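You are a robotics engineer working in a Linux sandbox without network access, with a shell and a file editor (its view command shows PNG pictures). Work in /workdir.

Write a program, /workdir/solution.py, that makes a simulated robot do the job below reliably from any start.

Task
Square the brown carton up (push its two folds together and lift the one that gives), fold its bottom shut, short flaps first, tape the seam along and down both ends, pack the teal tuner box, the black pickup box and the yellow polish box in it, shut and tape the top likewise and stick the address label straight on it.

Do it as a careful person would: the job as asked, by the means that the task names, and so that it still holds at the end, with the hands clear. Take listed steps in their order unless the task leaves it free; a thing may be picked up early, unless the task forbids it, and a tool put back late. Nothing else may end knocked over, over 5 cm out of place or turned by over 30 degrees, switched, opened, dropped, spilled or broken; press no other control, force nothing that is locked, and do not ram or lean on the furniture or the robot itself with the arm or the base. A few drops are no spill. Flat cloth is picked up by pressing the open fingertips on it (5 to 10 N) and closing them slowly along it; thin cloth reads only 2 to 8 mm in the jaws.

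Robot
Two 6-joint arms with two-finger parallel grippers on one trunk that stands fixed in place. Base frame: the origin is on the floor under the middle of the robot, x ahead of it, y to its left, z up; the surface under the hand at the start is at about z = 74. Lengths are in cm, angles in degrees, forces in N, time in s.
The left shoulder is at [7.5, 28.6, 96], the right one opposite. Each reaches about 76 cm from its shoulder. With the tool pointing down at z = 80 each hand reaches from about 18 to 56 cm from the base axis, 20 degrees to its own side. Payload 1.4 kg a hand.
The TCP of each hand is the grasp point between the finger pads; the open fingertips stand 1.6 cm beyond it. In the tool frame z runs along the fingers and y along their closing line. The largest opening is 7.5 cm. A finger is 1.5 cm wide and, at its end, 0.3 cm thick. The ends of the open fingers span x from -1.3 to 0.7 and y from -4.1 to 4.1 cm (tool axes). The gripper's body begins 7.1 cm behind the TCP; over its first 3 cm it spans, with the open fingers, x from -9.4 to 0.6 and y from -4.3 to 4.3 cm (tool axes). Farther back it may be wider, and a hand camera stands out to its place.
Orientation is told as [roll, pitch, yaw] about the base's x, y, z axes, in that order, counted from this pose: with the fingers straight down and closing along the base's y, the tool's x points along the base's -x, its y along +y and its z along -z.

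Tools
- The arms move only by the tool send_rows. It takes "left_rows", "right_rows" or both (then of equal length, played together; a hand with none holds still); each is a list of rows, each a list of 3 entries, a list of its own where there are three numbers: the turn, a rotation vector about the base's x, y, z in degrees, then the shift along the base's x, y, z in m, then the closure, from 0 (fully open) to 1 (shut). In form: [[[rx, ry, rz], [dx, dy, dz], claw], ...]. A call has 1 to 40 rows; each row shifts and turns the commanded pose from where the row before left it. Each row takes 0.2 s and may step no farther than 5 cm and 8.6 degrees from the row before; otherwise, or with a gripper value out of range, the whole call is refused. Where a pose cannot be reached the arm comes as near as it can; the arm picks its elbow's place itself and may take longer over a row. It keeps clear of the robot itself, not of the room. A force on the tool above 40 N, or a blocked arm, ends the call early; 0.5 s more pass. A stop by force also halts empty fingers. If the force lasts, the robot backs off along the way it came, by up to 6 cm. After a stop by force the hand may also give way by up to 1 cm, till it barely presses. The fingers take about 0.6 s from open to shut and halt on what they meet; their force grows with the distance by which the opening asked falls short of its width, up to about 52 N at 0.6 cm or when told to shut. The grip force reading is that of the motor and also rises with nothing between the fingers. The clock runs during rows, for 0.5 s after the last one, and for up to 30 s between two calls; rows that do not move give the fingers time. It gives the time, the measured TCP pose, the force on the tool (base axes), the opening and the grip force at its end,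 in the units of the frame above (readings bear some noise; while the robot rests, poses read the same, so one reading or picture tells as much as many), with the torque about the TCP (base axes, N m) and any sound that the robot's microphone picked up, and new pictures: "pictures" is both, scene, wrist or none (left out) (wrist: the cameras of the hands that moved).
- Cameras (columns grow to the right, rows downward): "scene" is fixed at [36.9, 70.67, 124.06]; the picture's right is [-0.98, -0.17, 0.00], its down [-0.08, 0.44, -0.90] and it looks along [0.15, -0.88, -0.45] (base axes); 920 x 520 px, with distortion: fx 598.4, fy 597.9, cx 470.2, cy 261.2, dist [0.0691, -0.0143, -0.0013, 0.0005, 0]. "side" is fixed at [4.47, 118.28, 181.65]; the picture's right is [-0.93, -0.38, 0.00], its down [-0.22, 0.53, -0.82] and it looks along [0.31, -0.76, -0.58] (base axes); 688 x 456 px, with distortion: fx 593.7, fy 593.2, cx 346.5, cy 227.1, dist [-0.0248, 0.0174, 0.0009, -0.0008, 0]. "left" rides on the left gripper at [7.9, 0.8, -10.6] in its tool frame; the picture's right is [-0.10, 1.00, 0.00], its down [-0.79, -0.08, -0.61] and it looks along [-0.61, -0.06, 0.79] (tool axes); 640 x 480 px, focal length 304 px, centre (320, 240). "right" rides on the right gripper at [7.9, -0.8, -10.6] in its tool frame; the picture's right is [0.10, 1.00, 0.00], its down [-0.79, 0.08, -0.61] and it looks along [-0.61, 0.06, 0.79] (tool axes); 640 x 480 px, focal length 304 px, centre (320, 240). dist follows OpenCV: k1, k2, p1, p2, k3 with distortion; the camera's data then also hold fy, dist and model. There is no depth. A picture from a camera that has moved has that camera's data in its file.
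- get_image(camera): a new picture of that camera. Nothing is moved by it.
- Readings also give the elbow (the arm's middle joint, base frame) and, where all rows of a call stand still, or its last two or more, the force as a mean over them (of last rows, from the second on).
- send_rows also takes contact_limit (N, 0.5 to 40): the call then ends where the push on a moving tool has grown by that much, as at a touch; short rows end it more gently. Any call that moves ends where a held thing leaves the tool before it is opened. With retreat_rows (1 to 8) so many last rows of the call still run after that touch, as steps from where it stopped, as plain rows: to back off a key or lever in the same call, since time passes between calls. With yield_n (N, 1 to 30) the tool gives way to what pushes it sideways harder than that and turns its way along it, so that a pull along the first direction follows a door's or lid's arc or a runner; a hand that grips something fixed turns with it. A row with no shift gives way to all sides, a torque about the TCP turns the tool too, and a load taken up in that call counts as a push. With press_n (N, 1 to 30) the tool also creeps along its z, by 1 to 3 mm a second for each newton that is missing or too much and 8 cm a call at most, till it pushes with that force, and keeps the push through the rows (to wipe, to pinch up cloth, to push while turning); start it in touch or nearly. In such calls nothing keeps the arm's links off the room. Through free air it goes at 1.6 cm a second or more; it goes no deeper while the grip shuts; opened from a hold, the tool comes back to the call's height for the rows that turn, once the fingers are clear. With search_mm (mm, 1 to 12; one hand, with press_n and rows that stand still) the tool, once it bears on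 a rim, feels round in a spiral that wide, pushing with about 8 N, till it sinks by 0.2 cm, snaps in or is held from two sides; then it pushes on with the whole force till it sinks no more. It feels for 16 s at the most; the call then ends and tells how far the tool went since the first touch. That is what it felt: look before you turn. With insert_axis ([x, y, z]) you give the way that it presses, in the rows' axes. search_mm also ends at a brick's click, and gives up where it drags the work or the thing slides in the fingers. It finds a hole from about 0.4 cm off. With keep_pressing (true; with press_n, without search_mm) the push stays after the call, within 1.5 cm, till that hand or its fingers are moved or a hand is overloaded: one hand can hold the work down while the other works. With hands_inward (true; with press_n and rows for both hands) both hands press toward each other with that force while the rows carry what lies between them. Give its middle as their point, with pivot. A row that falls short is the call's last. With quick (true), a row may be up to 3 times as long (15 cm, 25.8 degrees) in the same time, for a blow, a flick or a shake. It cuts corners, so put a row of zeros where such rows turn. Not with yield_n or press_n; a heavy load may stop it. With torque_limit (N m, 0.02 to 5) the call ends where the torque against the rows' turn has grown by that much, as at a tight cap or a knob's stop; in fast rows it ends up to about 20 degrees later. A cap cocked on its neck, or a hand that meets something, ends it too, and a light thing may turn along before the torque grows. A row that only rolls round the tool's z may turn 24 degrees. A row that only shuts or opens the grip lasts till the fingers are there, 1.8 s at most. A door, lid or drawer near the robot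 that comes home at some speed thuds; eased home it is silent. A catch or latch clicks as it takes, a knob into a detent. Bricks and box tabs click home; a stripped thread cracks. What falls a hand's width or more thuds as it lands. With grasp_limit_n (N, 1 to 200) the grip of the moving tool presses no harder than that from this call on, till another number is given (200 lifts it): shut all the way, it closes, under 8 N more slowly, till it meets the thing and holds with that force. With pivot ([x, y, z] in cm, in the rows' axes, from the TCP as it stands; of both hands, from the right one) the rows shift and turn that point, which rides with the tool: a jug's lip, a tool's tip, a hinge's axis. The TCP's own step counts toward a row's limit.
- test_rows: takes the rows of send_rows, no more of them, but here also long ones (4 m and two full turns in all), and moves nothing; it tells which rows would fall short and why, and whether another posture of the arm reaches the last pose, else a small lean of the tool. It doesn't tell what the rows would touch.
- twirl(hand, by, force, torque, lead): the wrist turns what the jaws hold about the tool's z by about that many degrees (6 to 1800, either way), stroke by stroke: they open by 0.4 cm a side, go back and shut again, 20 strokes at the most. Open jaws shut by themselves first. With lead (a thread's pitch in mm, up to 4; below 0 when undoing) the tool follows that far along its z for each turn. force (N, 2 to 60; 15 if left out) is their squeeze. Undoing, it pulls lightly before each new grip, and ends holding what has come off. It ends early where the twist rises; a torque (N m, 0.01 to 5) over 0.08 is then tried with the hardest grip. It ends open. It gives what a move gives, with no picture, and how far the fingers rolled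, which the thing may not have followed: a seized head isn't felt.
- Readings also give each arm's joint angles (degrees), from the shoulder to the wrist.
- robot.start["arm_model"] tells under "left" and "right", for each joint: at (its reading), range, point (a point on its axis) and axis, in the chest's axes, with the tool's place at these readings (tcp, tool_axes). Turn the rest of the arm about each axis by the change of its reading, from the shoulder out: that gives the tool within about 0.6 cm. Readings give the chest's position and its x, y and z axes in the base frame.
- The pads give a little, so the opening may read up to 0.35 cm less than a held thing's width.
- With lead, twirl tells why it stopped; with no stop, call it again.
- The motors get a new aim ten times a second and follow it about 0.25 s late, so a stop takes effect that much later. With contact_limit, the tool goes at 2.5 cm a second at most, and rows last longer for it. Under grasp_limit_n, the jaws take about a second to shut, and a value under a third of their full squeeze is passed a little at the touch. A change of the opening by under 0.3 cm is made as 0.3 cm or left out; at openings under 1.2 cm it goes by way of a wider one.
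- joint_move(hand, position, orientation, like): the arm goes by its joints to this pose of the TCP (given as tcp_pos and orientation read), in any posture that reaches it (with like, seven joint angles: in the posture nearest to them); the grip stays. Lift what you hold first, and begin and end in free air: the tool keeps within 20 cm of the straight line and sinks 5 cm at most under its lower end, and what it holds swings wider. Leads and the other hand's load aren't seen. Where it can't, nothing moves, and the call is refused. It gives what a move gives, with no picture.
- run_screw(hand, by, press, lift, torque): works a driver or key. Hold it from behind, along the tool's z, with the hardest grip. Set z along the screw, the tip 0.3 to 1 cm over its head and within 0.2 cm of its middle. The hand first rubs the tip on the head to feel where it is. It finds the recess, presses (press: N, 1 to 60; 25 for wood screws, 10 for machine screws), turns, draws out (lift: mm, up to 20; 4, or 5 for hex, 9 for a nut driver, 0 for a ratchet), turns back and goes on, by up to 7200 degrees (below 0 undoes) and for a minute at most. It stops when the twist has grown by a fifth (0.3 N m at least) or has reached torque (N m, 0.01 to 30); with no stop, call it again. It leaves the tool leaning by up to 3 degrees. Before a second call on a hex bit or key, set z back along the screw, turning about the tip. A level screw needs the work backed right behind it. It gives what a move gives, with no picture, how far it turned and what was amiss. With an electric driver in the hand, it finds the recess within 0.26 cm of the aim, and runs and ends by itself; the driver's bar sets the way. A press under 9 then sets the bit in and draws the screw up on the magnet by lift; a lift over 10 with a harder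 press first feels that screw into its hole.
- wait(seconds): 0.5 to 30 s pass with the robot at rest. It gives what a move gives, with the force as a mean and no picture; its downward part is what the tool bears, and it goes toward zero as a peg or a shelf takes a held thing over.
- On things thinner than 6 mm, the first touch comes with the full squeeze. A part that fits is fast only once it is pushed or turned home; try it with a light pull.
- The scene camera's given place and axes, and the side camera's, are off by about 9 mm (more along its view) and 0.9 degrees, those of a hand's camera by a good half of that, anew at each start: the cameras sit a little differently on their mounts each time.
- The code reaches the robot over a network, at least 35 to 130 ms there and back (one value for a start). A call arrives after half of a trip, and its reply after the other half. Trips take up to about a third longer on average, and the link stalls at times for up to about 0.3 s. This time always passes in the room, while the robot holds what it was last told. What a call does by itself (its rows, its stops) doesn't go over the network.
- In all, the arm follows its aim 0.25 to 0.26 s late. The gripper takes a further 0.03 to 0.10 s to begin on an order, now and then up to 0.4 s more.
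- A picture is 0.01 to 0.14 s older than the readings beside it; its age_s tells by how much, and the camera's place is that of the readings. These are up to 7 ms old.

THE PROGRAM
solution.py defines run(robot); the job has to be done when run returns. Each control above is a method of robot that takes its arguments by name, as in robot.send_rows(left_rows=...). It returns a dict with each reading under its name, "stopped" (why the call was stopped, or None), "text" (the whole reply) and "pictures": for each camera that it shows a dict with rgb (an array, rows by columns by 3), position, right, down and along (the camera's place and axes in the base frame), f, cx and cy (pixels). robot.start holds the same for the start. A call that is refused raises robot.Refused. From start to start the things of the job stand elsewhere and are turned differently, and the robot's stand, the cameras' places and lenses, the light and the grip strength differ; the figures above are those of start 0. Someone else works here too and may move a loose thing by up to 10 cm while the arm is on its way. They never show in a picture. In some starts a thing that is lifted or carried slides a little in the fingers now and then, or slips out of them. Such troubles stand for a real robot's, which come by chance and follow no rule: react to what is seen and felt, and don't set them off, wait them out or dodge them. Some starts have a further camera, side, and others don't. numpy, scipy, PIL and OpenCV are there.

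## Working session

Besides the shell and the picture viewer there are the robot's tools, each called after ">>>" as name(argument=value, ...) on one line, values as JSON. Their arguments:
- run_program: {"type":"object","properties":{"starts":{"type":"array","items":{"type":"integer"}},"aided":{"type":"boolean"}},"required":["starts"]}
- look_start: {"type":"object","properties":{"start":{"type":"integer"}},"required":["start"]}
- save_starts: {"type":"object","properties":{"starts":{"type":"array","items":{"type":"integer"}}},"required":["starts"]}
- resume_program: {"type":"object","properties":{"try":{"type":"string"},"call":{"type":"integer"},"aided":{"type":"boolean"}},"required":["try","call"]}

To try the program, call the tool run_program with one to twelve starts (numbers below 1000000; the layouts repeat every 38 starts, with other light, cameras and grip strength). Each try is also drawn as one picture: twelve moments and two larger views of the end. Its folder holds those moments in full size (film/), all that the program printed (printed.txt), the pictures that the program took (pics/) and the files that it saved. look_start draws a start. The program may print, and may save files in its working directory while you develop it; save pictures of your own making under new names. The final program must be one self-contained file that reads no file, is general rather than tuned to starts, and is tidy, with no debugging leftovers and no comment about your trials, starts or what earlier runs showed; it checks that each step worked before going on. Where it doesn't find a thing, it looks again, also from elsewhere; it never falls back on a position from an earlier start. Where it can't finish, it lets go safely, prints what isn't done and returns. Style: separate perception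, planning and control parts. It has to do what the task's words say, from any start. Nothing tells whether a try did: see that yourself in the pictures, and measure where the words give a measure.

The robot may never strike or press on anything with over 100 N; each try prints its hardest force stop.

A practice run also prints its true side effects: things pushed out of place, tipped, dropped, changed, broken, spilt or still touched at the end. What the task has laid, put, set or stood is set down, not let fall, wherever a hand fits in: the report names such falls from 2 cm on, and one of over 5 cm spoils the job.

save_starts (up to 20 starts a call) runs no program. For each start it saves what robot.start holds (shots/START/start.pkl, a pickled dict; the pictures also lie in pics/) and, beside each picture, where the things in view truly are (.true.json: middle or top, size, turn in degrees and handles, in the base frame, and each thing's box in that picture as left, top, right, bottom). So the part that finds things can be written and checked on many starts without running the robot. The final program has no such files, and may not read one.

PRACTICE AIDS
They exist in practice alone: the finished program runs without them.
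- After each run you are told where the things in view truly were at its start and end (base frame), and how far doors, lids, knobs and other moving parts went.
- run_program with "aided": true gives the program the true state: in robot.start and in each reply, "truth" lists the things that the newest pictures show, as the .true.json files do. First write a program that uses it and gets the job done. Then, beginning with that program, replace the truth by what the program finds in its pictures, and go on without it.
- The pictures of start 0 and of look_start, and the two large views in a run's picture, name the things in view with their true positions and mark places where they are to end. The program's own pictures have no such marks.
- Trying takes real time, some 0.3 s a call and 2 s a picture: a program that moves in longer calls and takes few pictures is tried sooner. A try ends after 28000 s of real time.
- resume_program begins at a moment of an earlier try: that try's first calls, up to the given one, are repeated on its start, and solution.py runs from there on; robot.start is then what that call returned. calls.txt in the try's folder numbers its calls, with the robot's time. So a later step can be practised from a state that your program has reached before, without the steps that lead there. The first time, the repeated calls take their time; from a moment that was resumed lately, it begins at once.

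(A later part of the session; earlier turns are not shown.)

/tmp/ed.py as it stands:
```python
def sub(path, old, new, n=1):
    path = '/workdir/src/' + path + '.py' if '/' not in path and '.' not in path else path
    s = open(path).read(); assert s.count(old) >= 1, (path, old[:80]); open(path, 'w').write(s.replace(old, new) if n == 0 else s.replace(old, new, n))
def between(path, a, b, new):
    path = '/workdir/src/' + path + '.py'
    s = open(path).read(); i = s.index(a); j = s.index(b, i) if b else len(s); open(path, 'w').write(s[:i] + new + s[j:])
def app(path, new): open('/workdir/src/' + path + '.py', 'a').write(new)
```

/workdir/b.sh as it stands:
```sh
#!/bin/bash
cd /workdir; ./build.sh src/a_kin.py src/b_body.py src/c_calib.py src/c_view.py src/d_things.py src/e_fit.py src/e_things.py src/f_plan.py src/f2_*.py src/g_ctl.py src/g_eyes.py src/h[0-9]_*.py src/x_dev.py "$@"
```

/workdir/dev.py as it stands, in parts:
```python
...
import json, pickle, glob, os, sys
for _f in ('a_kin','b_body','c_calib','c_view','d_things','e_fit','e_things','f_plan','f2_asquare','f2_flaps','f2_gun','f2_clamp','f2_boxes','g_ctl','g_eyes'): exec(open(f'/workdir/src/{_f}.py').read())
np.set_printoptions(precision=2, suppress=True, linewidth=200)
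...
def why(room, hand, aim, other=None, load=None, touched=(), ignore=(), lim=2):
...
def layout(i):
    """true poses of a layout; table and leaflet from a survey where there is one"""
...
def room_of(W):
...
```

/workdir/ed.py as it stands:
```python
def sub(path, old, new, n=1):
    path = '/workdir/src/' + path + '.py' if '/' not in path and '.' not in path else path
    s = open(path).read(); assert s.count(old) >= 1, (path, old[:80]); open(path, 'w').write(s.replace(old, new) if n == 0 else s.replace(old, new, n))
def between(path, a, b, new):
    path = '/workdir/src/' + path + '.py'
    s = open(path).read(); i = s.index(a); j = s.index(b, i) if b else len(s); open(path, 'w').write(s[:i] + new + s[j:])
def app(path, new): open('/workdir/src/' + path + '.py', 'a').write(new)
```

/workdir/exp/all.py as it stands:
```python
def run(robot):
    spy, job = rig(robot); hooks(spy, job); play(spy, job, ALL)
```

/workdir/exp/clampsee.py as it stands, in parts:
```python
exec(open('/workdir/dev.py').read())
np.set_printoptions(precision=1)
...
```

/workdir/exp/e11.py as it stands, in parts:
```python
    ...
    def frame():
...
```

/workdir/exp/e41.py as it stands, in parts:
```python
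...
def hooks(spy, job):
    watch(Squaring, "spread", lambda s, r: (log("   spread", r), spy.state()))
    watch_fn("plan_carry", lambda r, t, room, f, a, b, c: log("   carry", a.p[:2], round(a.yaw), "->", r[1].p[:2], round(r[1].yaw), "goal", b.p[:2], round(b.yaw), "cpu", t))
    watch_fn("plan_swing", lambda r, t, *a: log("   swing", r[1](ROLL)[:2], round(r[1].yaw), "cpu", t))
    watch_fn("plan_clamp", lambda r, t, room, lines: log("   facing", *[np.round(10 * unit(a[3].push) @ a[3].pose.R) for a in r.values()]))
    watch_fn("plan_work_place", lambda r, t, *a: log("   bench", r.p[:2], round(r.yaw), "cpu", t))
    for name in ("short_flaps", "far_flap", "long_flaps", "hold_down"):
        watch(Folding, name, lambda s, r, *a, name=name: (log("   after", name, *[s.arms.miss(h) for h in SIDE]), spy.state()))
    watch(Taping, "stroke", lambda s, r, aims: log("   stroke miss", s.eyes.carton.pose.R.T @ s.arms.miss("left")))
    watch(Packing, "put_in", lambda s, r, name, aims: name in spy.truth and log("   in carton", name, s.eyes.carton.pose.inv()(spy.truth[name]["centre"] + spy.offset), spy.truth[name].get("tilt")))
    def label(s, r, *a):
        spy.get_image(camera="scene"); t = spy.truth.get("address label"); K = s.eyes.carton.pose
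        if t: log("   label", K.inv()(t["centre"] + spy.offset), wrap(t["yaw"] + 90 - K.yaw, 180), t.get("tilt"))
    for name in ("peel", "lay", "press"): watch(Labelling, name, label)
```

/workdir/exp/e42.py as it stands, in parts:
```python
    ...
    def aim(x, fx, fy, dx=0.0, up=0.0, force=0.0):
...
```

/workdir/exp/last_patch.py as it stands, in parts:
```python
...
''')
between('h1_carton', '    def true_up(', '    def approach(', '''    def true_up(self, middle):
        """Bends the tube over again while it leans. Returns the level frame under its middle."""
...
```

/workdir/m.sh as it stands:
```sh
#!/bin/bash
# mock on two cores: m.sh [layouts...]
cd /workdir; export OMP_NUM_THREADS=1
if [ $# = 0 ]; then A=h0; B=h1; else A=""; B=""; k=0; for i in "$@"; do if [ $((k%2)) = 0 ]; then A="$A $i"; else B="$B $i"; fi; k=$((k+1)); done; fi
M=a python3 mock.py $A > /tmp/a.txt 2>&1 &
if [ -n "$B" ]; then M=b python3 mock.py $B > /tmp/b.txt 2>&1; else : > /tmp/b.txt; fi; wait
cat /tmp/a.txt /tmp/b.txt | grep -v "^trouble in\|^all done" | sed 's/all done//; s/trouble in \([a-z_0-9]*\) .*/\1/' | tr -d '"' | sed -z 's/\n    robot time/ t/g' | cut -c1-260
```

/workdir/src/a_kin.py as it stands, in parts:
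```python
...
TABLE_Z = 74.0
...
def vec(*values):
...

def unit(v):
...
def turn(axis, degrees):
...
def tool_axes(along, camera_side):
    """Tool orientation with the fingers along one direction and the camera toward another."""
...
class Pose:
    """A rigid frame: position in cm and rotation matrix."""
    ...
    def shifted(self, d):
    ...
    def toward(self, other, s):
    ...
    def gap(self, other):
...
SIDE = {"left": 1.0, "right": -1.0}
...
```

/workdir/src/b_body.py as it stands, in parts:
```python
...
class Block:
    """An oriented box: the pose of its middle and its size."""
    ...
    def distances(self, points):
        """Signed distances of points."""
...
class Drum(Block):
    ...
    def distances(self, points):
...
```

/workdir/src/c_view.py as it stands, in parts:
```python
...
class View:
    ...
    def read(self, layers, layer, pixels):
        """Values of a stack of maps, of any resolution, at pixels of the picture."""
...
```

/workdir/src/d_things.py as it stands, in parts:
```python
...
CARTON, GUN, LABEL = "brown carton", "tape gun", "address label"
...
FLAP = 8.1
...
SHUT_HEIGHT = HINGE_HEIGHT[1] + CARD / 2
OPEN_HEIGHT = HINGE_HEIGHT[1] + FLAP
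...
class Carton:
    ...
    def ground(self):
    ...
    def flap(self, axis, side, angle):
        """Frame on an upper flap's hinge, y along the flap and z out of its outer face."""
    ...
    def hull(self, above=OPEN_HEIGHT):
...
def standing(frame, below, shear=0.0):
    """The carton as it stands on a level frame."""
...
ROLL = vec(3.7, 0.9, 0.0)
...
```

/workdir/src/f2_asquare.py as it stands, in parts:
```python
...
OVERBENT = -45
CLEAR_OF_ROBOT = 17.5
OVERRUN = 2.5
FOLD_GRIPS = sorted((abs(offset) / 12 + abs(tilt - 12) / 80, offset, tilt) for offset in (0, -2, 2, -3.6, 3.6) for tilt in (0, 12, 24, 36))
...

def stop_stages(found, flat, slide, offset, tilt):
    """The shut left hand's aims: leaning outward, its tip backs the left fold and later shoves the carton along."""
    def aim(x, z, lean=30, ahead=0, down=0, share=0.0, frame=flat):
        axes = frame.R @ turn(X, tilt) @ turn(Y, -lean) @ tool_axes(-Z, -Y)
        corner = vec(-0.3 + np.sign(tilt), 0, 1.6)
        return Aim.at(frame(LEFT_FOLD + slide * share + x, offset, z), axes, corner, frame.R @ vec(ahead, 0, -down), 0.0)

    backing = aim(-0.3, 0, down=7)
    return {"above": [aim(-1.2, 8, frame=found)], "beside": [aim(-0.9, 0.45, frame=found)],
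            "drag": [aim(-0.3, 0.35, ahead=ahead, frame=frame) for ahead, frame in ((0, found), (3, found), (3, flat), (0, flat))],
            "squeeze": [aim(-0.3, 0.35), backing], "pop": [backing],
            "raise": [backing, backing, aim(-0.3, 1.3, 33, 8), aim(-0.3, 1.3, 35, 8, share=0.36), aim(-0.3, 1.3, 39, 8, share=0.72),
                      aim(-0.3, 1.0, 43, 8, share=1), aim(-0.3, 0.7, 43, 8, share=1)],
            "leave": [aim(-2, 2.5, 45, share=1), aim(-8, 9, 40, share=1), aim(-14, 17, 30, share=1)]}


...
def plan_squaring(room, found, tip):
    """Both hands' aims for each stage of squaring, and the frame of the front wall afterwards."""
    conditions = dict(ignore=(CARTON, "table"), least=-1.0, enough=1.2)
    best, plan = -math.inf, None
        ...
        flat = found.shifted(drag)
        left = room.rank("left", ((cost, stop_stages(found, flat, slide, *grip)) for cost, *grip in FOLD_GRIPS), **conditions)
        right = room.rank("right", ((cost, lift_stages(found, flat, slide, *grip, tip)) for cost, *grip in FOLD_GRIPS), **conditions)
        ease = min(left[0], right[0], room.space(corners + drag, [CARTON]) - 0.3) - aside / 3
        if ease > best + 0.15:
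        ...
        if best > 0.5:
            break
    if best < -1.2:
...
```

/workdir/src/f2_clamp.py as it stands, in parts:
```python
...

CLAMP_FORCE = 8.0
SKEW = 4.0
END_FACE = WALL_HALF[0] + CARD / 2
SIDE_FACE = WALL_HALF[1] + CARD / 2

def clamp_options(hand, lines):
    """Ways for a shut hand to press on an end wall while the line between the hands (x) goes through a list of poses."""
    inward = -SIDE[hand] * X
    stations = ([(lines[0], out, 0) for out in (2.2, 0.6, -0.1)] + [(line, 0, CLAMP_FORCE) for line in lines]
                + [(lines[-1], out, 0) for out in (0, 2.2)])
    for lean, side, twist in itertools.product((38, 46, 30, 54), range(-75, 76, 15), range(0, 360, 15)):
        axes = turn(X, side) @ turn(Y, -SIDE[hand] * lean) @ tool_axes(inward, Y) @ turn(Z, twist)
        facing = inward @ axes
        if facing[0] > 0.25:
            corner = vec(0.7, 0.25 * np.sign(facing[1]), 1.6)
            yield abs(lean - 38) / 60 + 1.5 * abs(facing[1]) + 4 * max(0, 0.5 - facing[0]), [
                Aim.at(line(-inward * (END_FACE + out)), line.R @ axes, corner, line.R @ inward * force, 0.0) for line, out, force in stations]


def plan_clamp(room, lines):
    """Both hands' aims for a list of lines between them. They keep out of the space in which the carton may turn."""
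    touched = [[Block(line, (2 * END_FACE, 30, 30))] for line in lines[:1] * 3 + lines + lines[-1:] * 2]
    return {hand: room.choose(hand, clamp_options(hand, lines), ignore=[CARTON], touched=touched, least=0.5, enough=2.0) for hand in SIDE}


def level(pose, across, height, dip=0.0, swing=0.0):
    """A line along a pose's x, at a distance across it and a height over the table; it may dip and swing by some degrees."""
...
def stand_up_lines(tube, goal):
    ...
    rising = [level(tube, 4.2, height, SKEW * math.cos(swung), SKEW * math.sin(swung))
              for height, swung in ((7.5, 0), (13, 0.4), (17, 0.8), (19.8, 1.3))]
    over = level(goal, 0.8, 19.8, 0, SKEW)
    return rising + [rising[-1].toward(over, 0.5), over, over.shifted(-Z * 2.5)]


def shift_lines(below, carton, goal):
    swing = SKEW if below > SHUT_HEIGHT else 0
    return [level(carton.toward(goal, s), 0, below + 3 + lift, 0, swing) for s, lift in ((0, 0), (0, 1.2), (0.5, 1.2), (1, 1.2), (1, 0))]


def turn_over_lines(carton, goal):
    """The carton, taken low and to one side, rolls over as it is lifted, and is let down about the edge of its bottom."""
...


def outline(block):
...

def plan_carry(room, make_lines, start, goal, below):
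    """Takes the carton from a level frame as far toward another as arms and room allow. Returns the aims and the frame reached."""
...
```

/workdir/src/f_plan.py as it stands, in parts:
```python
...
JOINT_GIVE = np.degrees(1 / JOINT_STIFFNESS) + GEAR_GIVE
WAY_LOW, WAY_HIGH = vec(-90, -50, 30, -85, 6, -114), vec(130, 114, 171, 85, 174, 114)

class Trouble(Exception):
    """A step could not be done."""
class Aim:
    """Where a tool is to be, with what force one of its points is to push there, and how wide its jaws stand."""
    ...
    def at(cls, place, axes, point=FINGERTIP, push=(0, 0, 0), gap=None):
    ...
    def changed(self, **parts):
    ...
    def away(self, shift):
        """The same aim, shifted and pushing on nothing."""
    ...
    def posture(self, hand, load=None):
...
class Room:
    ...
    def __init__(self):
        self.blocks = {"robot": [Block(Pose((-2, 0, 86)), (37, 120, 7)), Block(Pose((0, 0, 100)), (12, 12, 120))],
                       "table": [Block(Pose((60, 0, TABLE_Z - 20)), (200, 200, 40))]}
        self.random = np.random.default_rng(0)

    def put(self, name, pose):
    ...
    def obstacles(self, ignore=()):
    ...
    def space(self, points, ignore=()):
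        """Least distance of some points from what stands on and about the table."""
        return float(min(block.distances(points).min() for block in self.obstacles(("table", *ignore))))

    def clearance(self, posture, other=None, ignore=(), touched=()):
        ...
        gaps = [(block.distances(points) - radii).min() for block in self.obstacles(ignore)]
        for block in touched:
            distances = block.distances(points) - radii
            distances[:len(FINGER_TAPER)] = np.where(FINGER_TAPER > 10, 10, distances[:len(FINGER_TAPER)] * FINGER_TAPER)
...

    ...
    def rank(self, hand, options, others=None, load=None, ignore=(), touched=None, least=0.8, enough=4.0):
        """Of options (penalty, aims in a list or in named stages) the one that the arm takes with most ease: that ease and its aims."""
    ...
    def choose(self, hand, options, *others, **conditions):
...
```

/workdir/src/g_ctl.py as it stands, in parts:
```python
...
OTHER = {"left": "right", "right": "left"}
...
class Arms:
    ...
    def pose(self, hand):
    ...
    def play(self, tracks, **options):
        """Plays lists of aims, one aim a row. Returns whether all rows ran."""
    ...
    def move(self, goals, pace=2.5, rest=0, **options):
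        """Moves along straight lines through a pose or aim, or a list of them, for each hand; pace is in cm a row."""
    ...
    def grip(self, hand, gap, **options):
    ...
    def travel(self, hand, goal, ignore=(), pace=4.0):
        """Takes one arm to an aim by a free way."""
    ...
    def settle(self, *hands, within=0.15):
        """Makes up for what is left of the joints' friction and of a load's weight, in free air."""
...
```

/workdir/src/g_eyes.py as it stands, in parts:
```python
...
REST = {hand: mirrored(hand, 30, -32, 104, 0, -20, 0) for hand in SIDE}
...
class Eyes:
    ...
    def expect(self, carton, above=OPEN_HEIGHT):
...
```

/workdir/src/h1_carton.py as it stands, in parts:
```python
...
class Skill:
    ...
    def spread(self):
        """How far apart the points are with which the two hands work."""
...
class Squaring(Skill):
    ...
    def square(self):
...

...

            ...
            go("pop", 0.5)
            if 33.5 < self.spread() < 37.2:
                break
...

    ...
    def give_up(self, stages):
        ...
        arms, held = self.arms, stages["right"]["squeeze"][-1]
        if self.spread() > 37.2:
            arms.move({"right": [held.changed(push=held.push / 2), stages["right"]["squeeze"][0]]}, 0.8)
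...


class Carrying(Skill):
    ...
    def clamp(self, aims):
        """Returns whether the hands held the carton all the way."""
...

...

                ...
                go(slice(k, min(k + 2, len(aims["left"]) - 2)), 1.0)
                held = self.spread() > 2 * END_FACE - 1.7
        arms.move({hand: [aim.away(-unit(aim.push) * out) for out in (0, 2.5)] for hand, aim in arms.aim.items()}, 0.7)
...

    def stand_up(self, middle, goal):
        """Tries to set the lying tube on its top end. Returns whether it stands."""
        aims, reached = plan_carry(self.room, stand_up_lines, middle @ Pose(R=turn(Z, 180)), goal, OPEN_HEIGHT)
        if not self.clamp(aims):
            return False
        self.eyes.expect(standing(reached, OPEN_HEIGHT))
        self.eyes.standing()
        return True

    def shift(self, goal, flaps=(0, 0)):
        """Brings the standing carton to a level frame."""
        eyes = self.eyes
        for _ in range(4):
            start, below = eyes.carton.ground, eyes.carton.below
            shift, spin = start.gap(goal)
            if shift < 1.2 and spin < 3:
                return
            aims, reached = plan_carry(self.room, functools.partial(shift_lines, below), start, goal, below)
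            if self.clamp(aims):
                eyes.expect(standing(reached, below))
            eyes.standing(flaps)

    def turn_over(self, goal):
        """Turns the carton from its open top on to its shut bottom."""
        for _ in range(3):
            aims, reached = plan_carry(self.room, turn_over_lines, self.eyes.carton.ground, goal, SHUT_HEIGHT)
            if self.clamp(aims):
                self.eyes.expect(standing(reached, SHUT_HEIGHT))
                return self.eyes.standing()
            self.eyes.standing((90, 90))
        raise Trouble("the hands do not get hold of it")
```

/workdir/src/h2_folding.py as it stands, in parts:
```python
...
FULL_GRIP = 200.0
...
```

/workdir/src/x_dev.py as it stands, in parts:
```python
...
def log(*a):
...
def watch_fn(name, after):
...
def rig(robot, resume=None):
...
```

```bash
cd /workdir && cat src/c_view.py; ls runs/066_start35/pics | tail -12; ls runs/068_start35/pics | tail -12; grep -h "spread" runs/07[0-2]_start*/log.txt | awk '{print $2}' | awk '$1>30' | tr '\n' ' '
```

```text
# ---------------------------------------------------------------- perception: pictures

TINTS = {"card": ((0.14, 0.62), (-0.85, -0.22), (2.5, 9)), "tape": ((0.3, 1.0), (-9, -0.8), (2.5, 9)),
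         "red": ((0.55, 9), (-0.5, 9), (2.5, 9)), "teal": ((-9, -0.12), (-0.3, 0.3), (2.5, 9)),
         "yellow": ((0.05, 0.5), (-9, -0.85), (3, 9)), "dark": ((-0.15, 0.24), (-0.26, 0.3), (0, 5.15)),
         "white": ((-0.12, 0.17), (-0.25, 0.2), (4.75, 9))}
EDGE_TURNS = 8
EDGE_FLOOR = (0.15, 0.25, 0.35)


def edge_turn(run):
    """Which of a view's edge maps holds the edges that run along the given directions in the picture."""
    return np.rint(np.arctan2(run[..., 0], -run[..., 1]) / np.pi * EDGE_TURNS).astype(int) % EDGE_TURNS


class View:
    """One picture of a hand camera, with the joint readings and the opening of the jaws at which it was taken."""

    def __init__(self, hand, picture, readings, gap, model, balls=(), slack=9):
        self.hand, self.readings, self.gap, self.balls = hand, readings, gap, balls
        self.rgb = np.ascontiguousarray(picture["rgb"], np.uint8)
        self.f, self.centre = float(picture["f"]), vec(picture["cx"] - 0.5, picture["cy"] - 0.5)
        self.pose = model.camera(readings)
        self.mask(model, slack)

    def mask(self, model, slack=9):
        """Masks the hand itself, with some pixels to spare, and the balls that stand for what else of the robot is in the way."""
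        self.free, self.maps = np.ones(self.rgb.shape[:2], np.uint8), {}
        fingers = FINGER_OUTLINE[:, :3] + np.outer(FINGER_OUTLINE[:, 3], Y * self.gap)
        for part in (fingers[FINGER_OUTLINE[:, 3] > 0], fingers[FINGER_OUTLINE[:, 3] < 0], CARRIAGE.corners()):
            cv2.fillPoly(self.free, [cv2.convexHull(self.pixels(model.mount.inv()(part)).astype(np.int32))], 0)
        for *middle, radius in self.balls:
            place = self.pose.inv()(middle)
            if place[2] > max(radius + 1, np.linalg.norm(place) / 2):
                cv2.circle(self.free, tuple(map(int, self.pixels(place))), int(self.f * radius / place[2]), 0, -1)
        self.free = cv2.erode(self.free, np.ones((slack, slack), np.uint8))

    def project(self, points):
        return self.pixels(self.pose.inv()(points))

    def pixels(self, local):
        return self.centre + self.f * local[..., :2] / np.maximum(local[..., 2:], 0.5)

    def local_rays(self, pixels):
        flat = (np.asarray(pixels, float) - self.centre) / self.f
        rays = np.concatenate([flat, np.ones(flat.shape[:-1] + (1,))], axis=-1)
        return rays / np.linalg.norm(rays, axis=-1, keepdims=True)

    def read(self, layers, layer, pixels):
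        """Values of a stack of maps, of any resolution, at pixels of the picture."""
        height, width = layers.shape[1:]
        cells = ((pixels + 0.5) * (width / self.free.shape[1])).astype(np.int32)
        return layers[layer, np.clip(cells[..., 1], 0, height - 1), np.clip(cells[..., 0], 0, width - 1)]

    def sees(self, points):
        return self.read(self.packed("free", lambda: [self.free.astype(np.float32)]), 0, self.project(points)) > 0

    def packed(self, key, make):
        """A stack of maps from -100 to 100, zero on the rim and where the robot is in the way."""
        if key not in self.maps:
            layers = np.array([np.rint(100 * layer).astype(np.int8) for layer in make()])
            free = cv2.resize(self.free * 255, layers.shape[:0:-1], interpolation=cv2.INTER_AREA) > 200
            free[[0, -1]] = free[:, [0, -1]] = False
            self.maps[key] = layers * free
        return self.maps[key]

    def chroma(self, rgb):
        """Logarithms of red and of blue over green, and of the brightness."""
        red, green, blue = cv2.split(np.log(rgb.astype(np.float32) + 6))
        return red - green, blue - green, (red + green + blue) / 3

    def tints(self):
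        """For each tint, how well the pixels have it."""
        def make():
            channels = self.chroma(cv2.pyrDown(self.rgb))
            for ranges in TINTS.values():
                inside = [np.minimum(value - low, high - value) / soft for value, (low, high), soft in zip(channels, ranges, (0.04, 0.05, 0.15))]
                yield np.clip(np.min(inside, axis=0), -1, 1)

        return self.packed("tints", make)

    def edges(self, level):
        """For each direction across an edge, how well the pixels lie on one; higher levels forgive more."""
        def sharp():
            channels = [cv2.GaussianBlur(c, (0, 0), blur) * gain for c, blur, gain in
                        zip(self.chroma(cv2.add(self.rgb, (12, 12, 12, 0))), (1.4, 1.4, 0.9), (1.0, 0.8, 1.0))]
            slopes = [(cv2.Sobel(c, -1, 1, 0, scale=1 / 8), cv2.Sobel(c, -1, 0, 1, scale=1 / 8)) for c in channels]
            xx, xy, yy = (cv2.GaussianBlur(sum(s[i] * s[j] for s in slopes), (0, 0), 0.7) for i, j in ((0, 0), (0, 1), (1, 1)))
            size = np.sqrt(xx + yy)
            height = (size / (cv2.dilate(size, np.ones((5, 5), np.uint8)) + 0.008)) ** 2 / (xx + yy + 1e-9)
            for angle in 2 * np.pi * np.arange(EDGE_TURNS) / EDGE_TURNS:
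                yield height * np.maximum((xx - yy) * math.cos(angle) + 2 * xy * math.sin(angle), 0) - EDGE_FLOOR[0]

        def widened():
            for layer in self.edges(level - 1):
                wide = cv2.dilate(layer.astype(np.float32) / 100, np.ones((3, 3), np.uint8))
                yield cv2.pyrDown(wide) + EDGE_FLOOR[level - 1] - EDGE_FLOOR[level]

        return self.packed(level, widened if level else sharp)
453_scene.json
453_scene.png
454_scene.json
454_scene.png
475_scene.json
475_scene.png
476_side.json
476_side.png
477_right.json
477_right.png
485_scene.json
485_scene.png
544_left.json
544_left.png
548_left.json
548_left.png
550_left.json
550_left.png
554_right.json
554_right.png
555_scene.json
555_scene.png
556_side.json
556_side.png
36.47 36.21 36.35 36.41 36.38 36.3 36.4 36.3 36.58 37.21 37.21 33.6 33.13 33.13 33.14 33.14 36.31 36.38 
```

```bash
cd /workdir && cat mont.py | head -20; python3 mont.py pics/m.png 3 520 runs/068_start35/pics/544_left.png runs/068_start35/pics/548_left.png runs/068_start35/pics/554_right.png runs/066_start35/pics/477_right.png runs/066_start35/pics/485_scene.png runs/068_start35/pics/555_scene.png
```

```text
#!/usr/bin/env python3
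import sys
from PIL import Image, ImageDraw
# usage: mont.py out cols width files...
out,cols,w=sys.argv[1],int(sys.argv[2]),int(sys.argv[3]); fs=sys.argv[4:]
ims=[Image.open(f).convert('RGB') for f in fs]
ims=[im.resize((w,int(im.height*w/im.width)),Image.LANCZOS) for im in ims]
h=max(im.height for im in ims); rows=(len(ims)+cols-1)//cols
M=Image.new('RGB',(w*cols,h*rows))
for k,(im,f) in enumerate(zip(ims,fs)):
    ImageDraw.Draw(im).text((4,4),f.split('/')[-1][:-4],fill=(0,255,0))
    M.paste(im,((k%cols)*w,(k//cols)*h))
M.save(out)
```

View /workdir/pics/m.png

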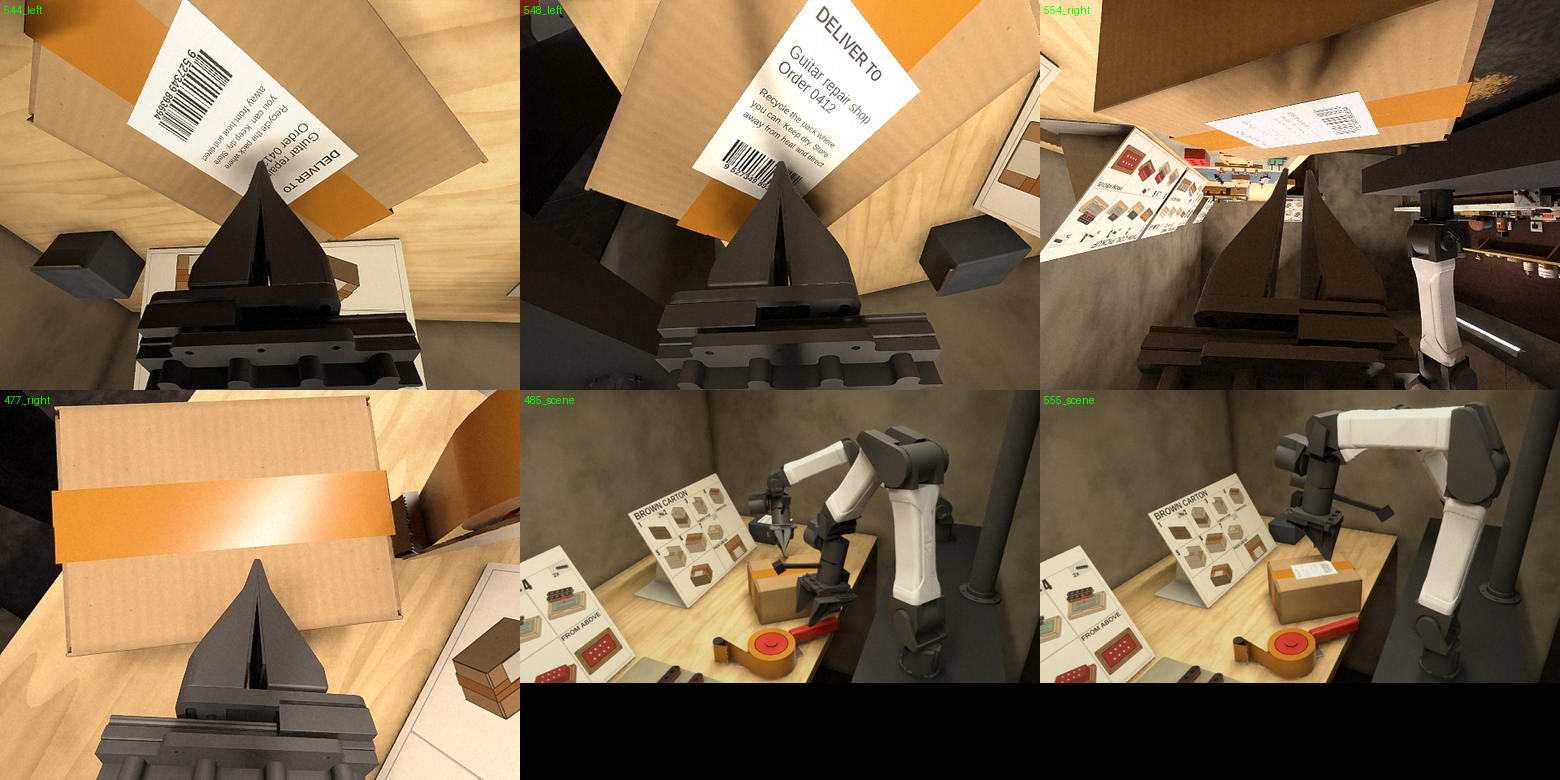

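```bash
cd /workdir && cat > /tmp/p.py <<'EOF'
from ed import *
sub('f_plan', '''WAY_LOW, WAY_HIGH''', '''BODY = [Block(Pose((-1, 0, 86)), (37.6, 120, 8.4)), Block(Pose((0, 0, 100)), (12, 12, 120))]
WAY_LOW, WAY_HIGH''')
sub('f_plan', '''        self.blocks = {"robot": [Block(Pose((-2, 0, 86)), (37, 120, 7)), Block(Pose((0, 0, 100)), (12, 12, 120))],
                       "table": [Block(Pose((60, 0, TABLE_Z - 20)), (200, 200, 40))]}''',
'''        self.blocks = {"table": [Block(Pose((60, 0, TABLE_Z - 20)), (200, 200, 40))]}''')
sub('f_plan', '''for block in self.obstacles(("table", *ignore))))''', '''for block in self.obstacles(("table", *ignore)) + BODY))''')
sub('f_plan', '''        for block in touched:
            distances''', '''        body = min((block.distances(points) - radii).min() for block in BODY)
        gaps.append(min(body + 1.0, 8 * body + 1.0))
        for block in touched:
            distances''')
sub('f2_asquare', 'CLEAR_OF_ROBOT = 17.5', 'CLEAR_OF_ROBOT = 18.3')
sub('f2_asquare', 'def stop_stages(found, flat, slide, offset, tilt):', 'def stop_stages(found, flat, slide, offset, tilt, swing):')
sub('f2_asquare', '''        axes = frame.R @ turn(X, tilt) @ turn(Y, -lean) @ tool_axes(-Z, -Y)
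        corner = vec(-0.3 + np.sign(tilt), 0, 1.6)''', '''        axes = frame.R @ turn(Z, -swing) @ turn(X, tilt) @ turn(Y, -lean) @ tool_axes(-Z, -Y)
        corner = vec(0.7 if tilt or swing else -0.3, 0, 1.6)''')
sub('f2_asquare', '''        left = room.rank("left", ((cost, stop_stages(found, flat, slide, *grip)) for cost, *grip in FOLD_GRIPS), **conditions)''',
'''        stops = ((cost + swing / 40, stop_stages(found, flat, slide, *grip, swing)) for swing in (0, 15, 30) for cost, *grip in FOLD_GRIPS)
        left = room.rank("left", stops, **conditions)''')
sub('f2_asquare', 'room.space(corners + drag, [CARTON]) - 0.3)', 'room.space(corners + drag, [CARTON]) + 0.3)')
sub('h1_carton', '33.5 < self.spread() < 37.2', '35.3 < self.spread() < 37.0')
sub('h1_carton', 'self.spread() > 37.2', 'self.spread() > 37.0')
between('f2_clamp', 'CLAMP_FORCE = 8.0', 'END_FACE', '''CLAMP_FORCE = 6.0
SKEW = 2.0
''')
between('f2_clamp', 'def clamp_options', 'def plan_clamp', '''def clamp_options(hand, lines):
    """Ways for a shut hand to press the corner of its pads on an end wall while the line between the hands (x) goes through
    a list of poses. On the way the hand may roll about that line."""
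    inward = -SIDE[hand] * X
    stations = ([(lines[0], out, 0, 0) for out in (2.2, 0.6, -0.1)]
                + [(line, 0, CLAMP_FORCE, share) for line, share in zip(lines, np.linspace(0, 1, len(lines)))]
                + [(lines[-1], out, 0, 1) for out in (0, 2.2)])
    choices = itertools.product((38, 46, 30, 22), (0, -9, 9, -18, 18), range(-90, 91, 15), (0, -25, 25, -50, 50))
    for cost, lean, askew, side, roll in sorted((abs(c[0] - 38) / 40 + abs(c[1]) / 30 + abs(c[3]) / 150, *c) for c in choices):
        axes = turn(Y, -SIDE[hand] * lean) @ tool_axes(inward, Z) @ turn(X, askew)
        corner = vec(0.7, 0.25 * np.sign(askew), 1.6)
        yield cost, [Aim.at(line(-inward * (END_FACE + out)), line.R @ turn(X, side + share * roll) @ axes, corner, line.R @ inward * force, 0.0)
                     for line, out, force, share in stations]


''')
sub('f2_clamp', 'over = level(goal, 0.8, 19.8, 0, SKEW)', 'over = level(goal, 0.3, 19.6, 0, SKEW)')
sub('f2_clamp', '((7.5, 0), (13, 0.4), (17, 0.8), (19.8, 1.3))', '((8, 0), (13, 0.4), (17, 0.8), (19.8, 1.3))')
sub('f2_clamp', 'over.shifted(-Z * 2.5)', 'over.shifted(-Z * 2.9)')
sub('f2_clamp', '((0, 0), (0, 1.2), (0.5, 1.2), (1, 1.2), (1, 0))', '((0, 0), (0, 1.2), (0.5, 1.2), (1, 1.2), (1, -0.4))')
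sub('h1_carton', '2 * END_FACE - 1.7', '2 * END_FACE - 1.4')
EOF
python3 /tmp/p.py && cat > exp/e43.py <<'EOF'
def run(robot):
    spy, job = rig(robot); hooks(spy, job); play(spy, job, "look_round square_up stand_up")
EOF
./b.sh exp/e41.py exp/e43.py && time ./m.sh && grep -h "carry\|facing" /tmp/mock[ab]/log*.txt | head -60
```

```text
1 stand_up t 101 cpu 8 [!! TROUBLE the hands have no room to take the carton ['stand_up:2249', 'stand_up:1959', 'g:2349', 'plan_carry:1335']\n]
3  t 133 cpu 12 []
7  t 133 cpu 8 []
11  t 156 cpu 12 []
14 stand_up t 161 cpu 22 [!! TROUBLE the hands have no room to take the carton ['stand_up:2250', 'shift:1974', 'g:2349', 'plan_carry:1335']\n]
16  t 133 cpu 8 []
23  t 157 cpu 21 []
29  t 233 cpu 29 []
31  t 135 cpu 6 []
34  t 218 cpu 29 []
37  t 135 cpu 8 []
2  t 132 cpu 8 []
6  t 133 cpu 9 []
8 stand_up t 153 cpu 24 [!! TROUBLE the hands have no room to take the carton ['stand_up:2250', 'shift:1974', 'g:2349', 'plan_carry:1335']\n]
12  t 133 cpu 7 []
15  t 133 cpu 8 []
21  t 224 cpu 37 []
28  t 252 cpu 33 []
30  t 132 cpu 6 []
33  t 153 cpu 14 []
35  t 133 cpu 6 []
!! TROUBLE the hands have no room to take the carton ['stand_up:2249', 'stand_up:1959', 'g:2349', 'plan_carry:1335']
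   facing [ 6. -2.  7.] [5. 3. 8.]
   carry [41.5  1.6] 112 -> [43.1 -0.5] 53 goal [43.5 -1. ] 38 cpu 2.94
   facing [7. 0. 7.] [7. 2. 7.]
   carry [43.1 -0.5] 53 -> [43.4 -0.9] 41 goal [43.5 -1. ] 38 cpu 2.37
   facing [ 6. -0.  8.] [5. 3. 8.]
   carry [41.7 -2.2] 65 -> [42.8 -1.5] 49 goal [43.5 -1. ] 38 cpu 4.05
   facing [ 7. -0.  7.] [7. 2. 7.]
   carry [42.8 -1.5] 49 -> [42.9 -1.4] 47 goal [43.5 -1. ] 38 cpu 4.42
!! TROUBLE the hands have no room to take the carton ['stand_up:2250', 'shift:1974', 'g:2349', 'plan_carry:1335']
   facing [ 7. -2.  7.] [6. 2. 7.]
   carry [46.2 -2.8] 92 -> [43.5 -1. ] 38 goal [43.5 -1. ] 38 cpu 3.12
   facing [ 6. -6.  6.] [4. 4. 8.]
   carry [47.9  1.1] 108 -> [41.  2.] 38 goal [41.  2.] 38 cpu 0.67
   facing [6. 6. 6.] [ 4. -7.  6.]
   carry [41.  2.] 38 -> [41.  2.] 38 goal [41.  2.] 38 cpu 0.5
   facing [ 6. -6.  6.] [5. 5. 7.]
   carry [33.6 -3.8] 97 -> [37.5  0.8] 54 goal [38.5  2. ] 43 cpu 0.92
   facing [7. 0. 7.] [3. 5. 8.]
   carry [37.5  0.8] 54 -> [38.5  2. ] 43 goal [38.5  2. ] 43 cpu 0.44
   facing [ 6. -6.  6.] [ 4. -7.  6.]
   carry [38.5  2. ] 43 -> [38.5  2. ] 43 goal [38.5  2. ] 43 cpu 0.42
   facing [6. 0. 8.] [5. 3. 8.]
   carry [44.1 -0.4] 72 -> [43.7 -0.8] 52 goal [43.5 -1. ] 38 cpu 5.66
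   facing [ 7. -0.  7.] [7. 2. 7.]
   carry [43.7 -0.8] 52 -> [43.5 -1. ] 41 goal [43.5 -1. ] 38 cpu 2.04
   facing [ 4. -3.  9.] [ 7. -0.  7.]
   carry [50.  -1.2] 126 -> [46.1 -1.1] 73 goal [43.5 -1. ] 38 cpu 1.68
   facing [7. 0. 7.] [4. 3. 9.]
   carry [46.1 -1.1] 73 -> [44. -1.] 45 goal [43.5 -1. ] 38 cpu 4.69
   facing [7. 0. 7.] [ 5. -1.  9.]
   carry [44. -1.] 45 -> [43.9 -1. ] 44 goal [43.5 -1. ] 38 cpu 3.42
   facing [7. 0. 7.] [7. 2. 7.]
   carry [43.9 -1. ] 44 -> [43.8 -1. ] 43 goal [43.5 -1. ] 38 cpu 3.76
   facing [7. 0. 7.] [7. 2. 7.]
   carry [43.8 -1. ] 43 -> [43.8 -1. ] 43 goal [43.5 -1. ] 38 cpu 4.05
   facing [ 7. -2.  7.] [6. 2. 7.]
   carry [50.1 -5.2] 74 -> [43.5 -1. ] 38 goal [43.5 -1. ] 38 cpu 3.01
   facing [ 7. -2.  7.] [6. 2. 7.]
   carry [50.1 -0.7] 106 -> [43.5 -1. ] 38 goal [43.5 -1. ] 38 cpu 1.99
   facing [ 6. -6.  6.] [3. 5. 8.]
   carry [37.   0.9] 89 -> [41.  5.] 39 goal [41.  5.] 39 cpu 1.15
   facing [ 6. -0.  8.] [4. 3. 9.]
   carry [32.8  1.4] 93 -> [36.2  3.6] 63 goal [38.5  5. ] 43 cpu 6.84
   facing [ 6. -0.  8.] [7. 2. 7.]
   carry [36.2  3.6] 63 -> [36.2  3.6] 63 goal [38.5  5. ] 43 cpu 3.87
   facing [ 6. -0.  8.] [7. 2. 7.]
   carry [36.2  3.6] 63 -> [36.2  3.6] 63 goal [38.5  5. ] 43 cpu 4.46
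   facing [ 6. -0.  8.] [7. 2. 7.]
   carry [36.2  3.6] 63 -> [36.2  3.6] 63 goal [38.5  5. ] 43 cpu 3.54
   facing [ 6. -0.  8.] [7. 2. 7.]
   carry [36.2  3.6] 63 -> [36.2  3.6] 63 goal [38.5  5. ] 43 cpu 3.42
   facing [ 7. -2.  7.] [6. 2. 7.]
   carry [50.2 -4.2] 74 -> [43.5 -1. ] 38 goal [43.5 -1. ] 38 cpu 2.06
   facing [ 4. -7.  6.] [4. 4. 8.]
   carry [46.8  1.2] 97 -> [41.  2.] 38 goal [41.  2.] 38 cpu 0.67
   facing [6. 6. 6.] [ 4. -7.  6.]
   carry [41.  2.] 38 -> [41.  2.] 38 goal [41.  2.] 38 cpu 0.52
   facing [ 7. -2.  7.] [6. 2. 7.]
   carry [46.5 -6. ] 90 -> [43.5 -1. ] 38 goal [43.5 -1. ] 38 cpu 2.73
real	2m45.845s
user	5m15.134s
sys	0m0.461s
```

```bash
cd /workdir && cat > /tmp/p.py <<'EOF'
from ed import *
between('f2_clamp', 'def shift_lines', 'def turn_over_lines', '')
between('f2_clamp', 'def plan_carry', None, '''def free_frames(room, start, goal, below):
    """Level frames from a goal back toward a start, at which the carton has room to stand."""
    frames = [start.toward(goal, share) for share in (1, 0.75, 0.5, 0.25)]
    return [frame for frame in frames if room.space(outline(standing(frame, below).hull()), [CARTON]) > 1.2] + [start]


def plan_carry(room, make_lines, start, goal, below, force):
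    """Takes the carton from a level frame as far toward another as arms and room allow. Returns the aims and the frame reached."""
    for askews in ASKEWS:
        for reached in free_frames(room, start, goal, below):
            try:
                return plan_clamp(room, make_lines(start, reached), force, askews), reached
            except Trouble:
                continue
    raise Trouble("the hands have no room to take the carton")


def lifting_options(cartons):
    """Ways to pinch the edge of a long flap and take the carton through a list of poses, hanging from it."""
    for side, camera, tilt, along in itertools.product((1, -1), (1, -1), (0, -15, 15, -30, 30, -45, 45), (0, -3, 3)):
        grasp = Pose((along, FLAP - 1.8, 0), turn(Z, tilt) @ tool_axes(-Y, X * camera))
        held = [Aim(carton.flap(1, side, 0) @ grasp, gap=0.0) for carton in cartons]
        first, last = held[0].changed(gap=4.0), held[-1].changed(gap=4.0)
        yield abs(tilt) / 60 + abs(along) / 10, [first.away(-first.pose.R[:, 2] * 5), first,
                                                *[aim.away(Z * 2) for aim in held], last, last.away(-last.pose.R[:, 2] * 5)]


def plan_shift(room, carton, goal):
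    """A hand, and its aims that take the carton by a flap as far toward a level frame as they can; and the carton there."""
    for reached in free_frames(room, carton.ground, goal, carton.below)[:-1]:
        cartons = [standing(carton.ground.toward(reached, share), carton.below, carton.shear) for share in np.linspace(0, 1, 4)]
        plans = [(*room.rank(hand, lifting_options(cartons), REST[OTHER[hand]].posture(OTHER[hand]), ignore=[CARTON], enough=2.0), hand)
                 for hand in SIDE]
        _, aims, hand = max(plans, key=lambda plan: plan[0])
        if aims:
            return hand, aims, cartons[-1]
    raise Trouble("the hands have no room to move the carton")
''')
sub('f2_clamp', 'CLAMP_FORCE = 6.0\n', 'TUBE_FORCE, CARTON_FORCE = 6.0, 9.0\nASKEWS = ((0, -9, 9, -18, 18), (0, -18, 18, -28, 28, -38, 38))\n')
sub('f2_clamp', 'def clamp_options(hand, lines):', 'def clamp_options(hand, lines, force, askews):')
sub('f2_clamp', '(line, 0, CLAMP_FORCE, share)', '(line, 0, force, share)')
sub('f2_clamp', '(0, -9, 9, -18, 18), range(-90, 91, 15)', 'askews, range(-90, 91, 15)')
sub('f2_clamp', 'line.R @ inward * force, 0.0)\n                     for line, out, force, share', 'line.R @ inward * push, 0.0)\n                     for line, out, push, share')
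sub('f2_clamp', 'def plan_clamp(room, lines):', 'def plan_clamp(room, lines, force, askews):')
sub('f2_clamp', '''    return {hand: room.choose(hand, clamp_options(hand, lines), ignore=[CARTON], touched=touched, least=0.5, enough=2.0) for hand in SIDE}''',
'''    return {hand: room.choose(hand, clamp_options(hand, lines, force, askews), ignore=[CARTON], touched=touched, least=0.5, enough=2.0)
            for hand in SIDE}''')
between('h1_carton', '    def stand_up(self, middle, goal):', None, '''    def stand_up(self, middle, goal):
        """Tries to set the lying tube on its top end. Returns whether it stands."""
        start = middle @ Pose(R=turn(Z, 180))
        goal = Pose(goal.p, turn(Z, np.clip(start.yaw, 62, 90)))
        aims, reached = plan_carry(self.room, stand_up_lines, start, goal, OPEN_HEIGHT, TUBE_FORCE)
        if not self.clamp(aims):
            return False
        self.eyes.expect(standing(reached, OPEN_HEIGHT))
        self.eyes.standing()
        return True

    def shift(self, goal):
        """Brings the standing carton to a level frame, hanging from one of its upper flaps."""
        arms, eyes = self.arms, self.eyes
        for _ in range(4):
            shift, spin = eyes.carton.ground.gap(goal)
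            if shift < 1.0 and spin < 3:
                return
            hand, aims, carton = plan_shift(self.room, eyes.carton, goal)
            arms.travel(OTHER[hand], REST[OTHER[hand]])
            arms.travel(hand, aims[0])
            arms.move({hand: aims[1]}, 1.2)
            arms.settle(hand)
            arms.grip(hand, 0.0, grasp_limit_n=FULL_GRIP)
            arms.move({hand: aims[2:-2]}, 1.0)
            arms.settle(hand)
            arms.move({hand: aims[-2].changed(gap=0.0)}, 0.7)
            arms.grip(hand, aims[-1].gap)
            arms.move({hand: aims[-1]}, 1.5)
            eyes.expect(carton)
            eyes.standing()

    def turn_over(self, goal):
        """Turns the carton from its open top on to its shut bottom."""
        for _ in range(3):
            aims, reached = plan_carry(self.room, turn_over_lines, self.eyes.carton.ground, goal, SHUT_HEIGHT, CARTON_FORCE)
            if self.clamp(aims):
                self.eyes.expect(standing(reached, SHUT_HEIGHT))
                return self.eyes.standing()
            self.eyes.standing((90, 90))
        raise Trouble("the hands do not get hold of it")
''')
sub('/workdir/exp/e41.py', 'room, f, a, b, c:', 'room, f, a, b, *c:')
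sub('/workdir/exp/e41.py', 'lambda r, t, room, lines: log', 'lambda r, t, room, *lines: log')
sub('/workdir/exp/e41.py', '''    watch_fn("plan_swing"''', '''    watch_fn("plan_shift", lambda r, t, room, c, goal: log("   shift", r[0], c.pose.p[:2], round(c.pose.yaw), "->", r[2].pose.p[:2], round(r[2].pose.yaw), "tool z", r[1][1].pose.R[:, 2], "cpu", t))
    watch_fn("plan_swing"''')
EOF
python3 /tmp/p.py; rm /tmp/mock[ab]/log*.txt; ./b.sh exp/e41.py exp/all.py && time WHY= ./m.sh 1 8 14 21 28 29 34 23 && grep "carry\|facing\|shift" /tmp/mock[ab]/log*.txt | sed 's/.*log//; s/.txt//; s/  */ /g'
```

```text
1  t 637 cpu 49 []
14 turn_over t 306 cpu 33 [!! TROUBLE the hands have no room to take the carton ['turn_over:2297', 'turn_over:2015', 'g:2382', 'plan_carry:1336']\n]
28 turn_over t 307 cpu 37 [!! TROUBLE the hands have no room to take the carton ['turn_over:2297', 'turn_over:2015', 'g:2382', 'plan_carry:1336']\n]
34 turn_over t 305 cpu 26 [!! TROUBLE the hands have no room to take the carton ['turn_over:2297', 'turn_over:2015', 'g:2382', 'plan_carry:1336']\n]
8 turn_over t 302 cpu 27 [!! TROUBLE the hands have no room to take the carton ['turn_over:2297', 'turn_over:2015', 'g:2382', 'plan_carry:1336']\n]
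21 tape t 229 cpu 17 [!! TROUBLE there is no room to turn the tape gun ['tape:2291', 'pick_up:2137', 'swing:2122', 'g:2382', 'plan_swing:1496']\n]
29  t 629 cpu 40 []
23 turn_over t 303 cpu 30 [!! TROUBLE the hands have no room to take the carton ['turn_over:2297', 'turn_over:2015', 'g:2382', 'plan_carry:1336']\n]
1: facing [ 6. -4. 7.] [ 7. -0. 7.]
1: carry [42.2 -7.7] 113 -> [43.5 -1. ] 90 goal [43.5 -1. ] 90 cpu 4.36
1: shift right [43.5 -1. ] 90 -> [43.5 -1. ] 38 tool z [ 0. 0.5 -0.9] cpu 0.13
1: facing [6. 5. 6.] [ 5. -5. 7.]
1: carry [43.5 -1. ] 38 -> [43.5 -1. ] 38 goal [43.5 -1. ] 38 cpu 4.55
14: facing [ 6. -0. 8.] [5. 3. 8.]
14: carry [41.7 -2.2] 65 -> [43.5 -1. ] 65 goal [43.5 -1. ] 65 cpu 0.74
14: shift right [43.5 -1. ] 65 -> [43.5 -1. ] 38 tool z [ 0.2 0.5 -0.9] cpu 0.08
14:!! TROUBLE the hands have no room to take the carton ['turn_over:2297', 'turn_over:2015', 'g:2382', 'plan_carry:1336']
28: facing [ 7. -0. 7.] [ 6. -0. 8.]
28: carry [37.4 -3.6] 87 -> [38.5 2. ] 87 goal [38.5 2. ] 87 cpu 1.28
28: shift right [38.5 2. ] 87 -> [38.5 2. ] 43 tool z [ 0. 0.5 -0.9] cpu 0.11
28:!! TROUBLE the hands have no room to take the carton ['turn_over:2297', 'turn_over:2015', 'g:2382', 'plan_carry:1336']
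34: facing [ 6. -0. 8.] [ 6. -0. 8.]
34: carry [32.8 1.4] 93 -> [38.5 5. ] 90 goal [38.5 5. ] 90 cpu 0.99
34: shift right [38.5 5. ] 90 -> [38.5 5. ] 43 tool z [ 0. 0.5 -0.9] cpu 0.12
34:!! TROUBLE the hands have no room to take the carton ['turn_over:2297', 'turn_over:2015', 'g:2382', 'plan_carry:1336']
21: facing [ 7. -2. 7.] [6. 0. 8.]
21: carry [34.4 -3.8] 97 -> [38.5 2. ] 90 goal [38.5 2. ] 90 cpu 1.25
21: shift right [38.5 2. ] 90 -> [38.5 2. ] 43 tool z [ 0. 0.5 -0.9] cpu 0.16
23: facing [6. 0. 8.] [6. 1. 8.]
23: carry [44.1 -0.4] 72 -> [43.5 -1. ] 72 goal [43.5 -1. ] 72 cpu 0.75
23: shift right [43.5 -1. ] 72 -> [43.5 -1. ] 38 tool z [ 0.2 0.5 -0.9] cpu 0.11
23:!! TROUBLE the hands have no room to take the carton ['turn_over:2297', 'turn_over:2015', 'g:2382', 'plan_carry:1336']
29: facing [ 4. -3. 9.] [7. 0. 7.]
29: carry [50. -1.2] 126 -> [43.5 -1. ] 90 goal [43.5 -1. ] 90 cpu 0.78
29: shift right [43.5 -1. ] 90 -> [43.5 -1. ] 38 tool z [ 0. 0.5 -0.9] cpu 0.08
29: facing [6. 5. 6.] [ 5. -5. 7.]
29: carry [43.5 -1. ] 38 -> [43.5 -1. ] 38 goal [43.5 -1. ] 38 cpu 5.77
8: facing [7. 0. 7.] [6. 0. 8.]
8: carry [ 47.1 -12. ] 72 -> [43.5 -4. ] 72 goal [43.5 -4. ] 72 cpu 0.99
8: shift right [43.5 -4. ] 72 -> [43.5 -4. ] 36 tool z [ 0.2 0.5 -0.9] cpu 0.1
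8:!! TROUBLE the hands have no room to take the carton ['turn_over:2297', 'turn_over:2015', 'g:2382', 'plan_carry:1336']
real	2m26.567s
user	4m18.578s
sys	0m0.535s
```

```bash
cd /workdir && cat > /tmp/t.py <<'EOF'
exec(open('/workdir/dev.py').read())
import time
def best(room, hand, lines, face, askews):
    global END_FACE
    END_FACE = face
    touched = [[Block(line, (2 * face, 30, 30))] for line in lines[:1] * 3 + lines + lines[-1:] * 2]
    e, aims = room.rank(hand, clamp_options(hand, lines, 9, askews), ignore=[CARTON], touched=touched, least=-3, enough=2.0)
    if aims is None: return None
    w = [why(room, hand, a, None, None, t, [CARTON], 0.5) for a, t in zip(aims, touched)]
    return round(e, 1), np.round(10 * unit(aims[3].push) @ aims[3].pose.R).astype(int).tolist(), [x for x in w if x][:1]
for lay, b in ((14, (43.5, -1, 38)), (8, (43.5, -4, 36)), (28, (38.5, 2, 43)), (34, (38.5, 5, 43)), (1, (43.5, -1, 38)), (2, (41, 2, 38))):
    room = room_of(layout(lay)); room.put(GUN, Pose((36, 28, 76.9), turn(Z, 39)) @ Pose(-ROLL)); bench = Pose((*b[:2], 74), turn(Z, b[2]))
    for name, frame, face in (("end", bench, 11.34), ("long", bench @ Pose(R=turn(Z, 90)), 8.34)):
        for sign in (1, -1):
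            lines = [level(frame, sign * a, h) for a, h in ((2, 9.1), (0.5, 11.5), (-1.5, 13.2), (-2.5, 14), (-2.5, 15.5), (10, 15.5), (7.5, 13.7), (3.6, 12.8), (0.4, 11.2), (-2, 9.3))]
            print(lay, name, sign, *[best(room, h, lines, face, ASKEWS[0]) for h in SIDE])
EOF
time OMP_NUM_THREADS=1 python3 /tmp/t.py
```

```text
14 end 1 None None
14 end -1 None None
14 long 1 None (2.0, [7, 0, 7], [{'t0': (-0.1, 4)}])
14 long -1 None (2.0, [7, 0, 7], [{'t0': (-0.1, 4)}])
8 end 1 None None
8 end -1 None None
8 long 1 None (2.0, [6, 0, 8], [{'t0': (-0.1, 6)}])
8 long -1 None (2.0, [7, 0, 7], [{'t0': (-0.1, 6)}])
28 end 1 (-0.1, [7, 2, 7], [{'t0': (-0.1, 7)}]) None
28 end -1 (np.float64(-2.1), [7, -1, 7], [{'surrou2': (-0.6, 131)}]) None
28 long 1 None (2.0, [6, 0, 8], [{'t0': (-0.1, 4)}])
28 long -1 None (2.0, [7, 0, 7], [{'t0': (-0.1, 6)}])
34 end 1 (-0.5, [7, 2, 7], [{'t0': (-0.1, 7)}]) None
34 end -1 (-1.6, [7, -2, 7], [{'surrou2': (-1.2, 181)}]) None
34 long 1 None (2.0, [6, 0, 8], [{'t0': (-0.1, 6)}])
34 long -1 None (2.0, [7, 0, 7], [{'t0': (-0.1, 6)}])
1 end 1 None None
1 end -1 None None
1 long 1 None (2.0, [6, 0, 8], [{'t0': (-0.1, 4)}])
1 long -1 None (2.0, [7, 0, 7], [{'t0': (-0.1, 7)}])
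2 end 1 None None
2 end -1 None None
2 long 1 None (2.0, [7, 0, 7], [{'t0': (-0.1, 4)}])
2 long -1 None (2.0, [7, 0, 7], [{'t0': (-0.1, 4)}])
real	0m20.953s
user	0m20.857s
sys	0m0.072s
```

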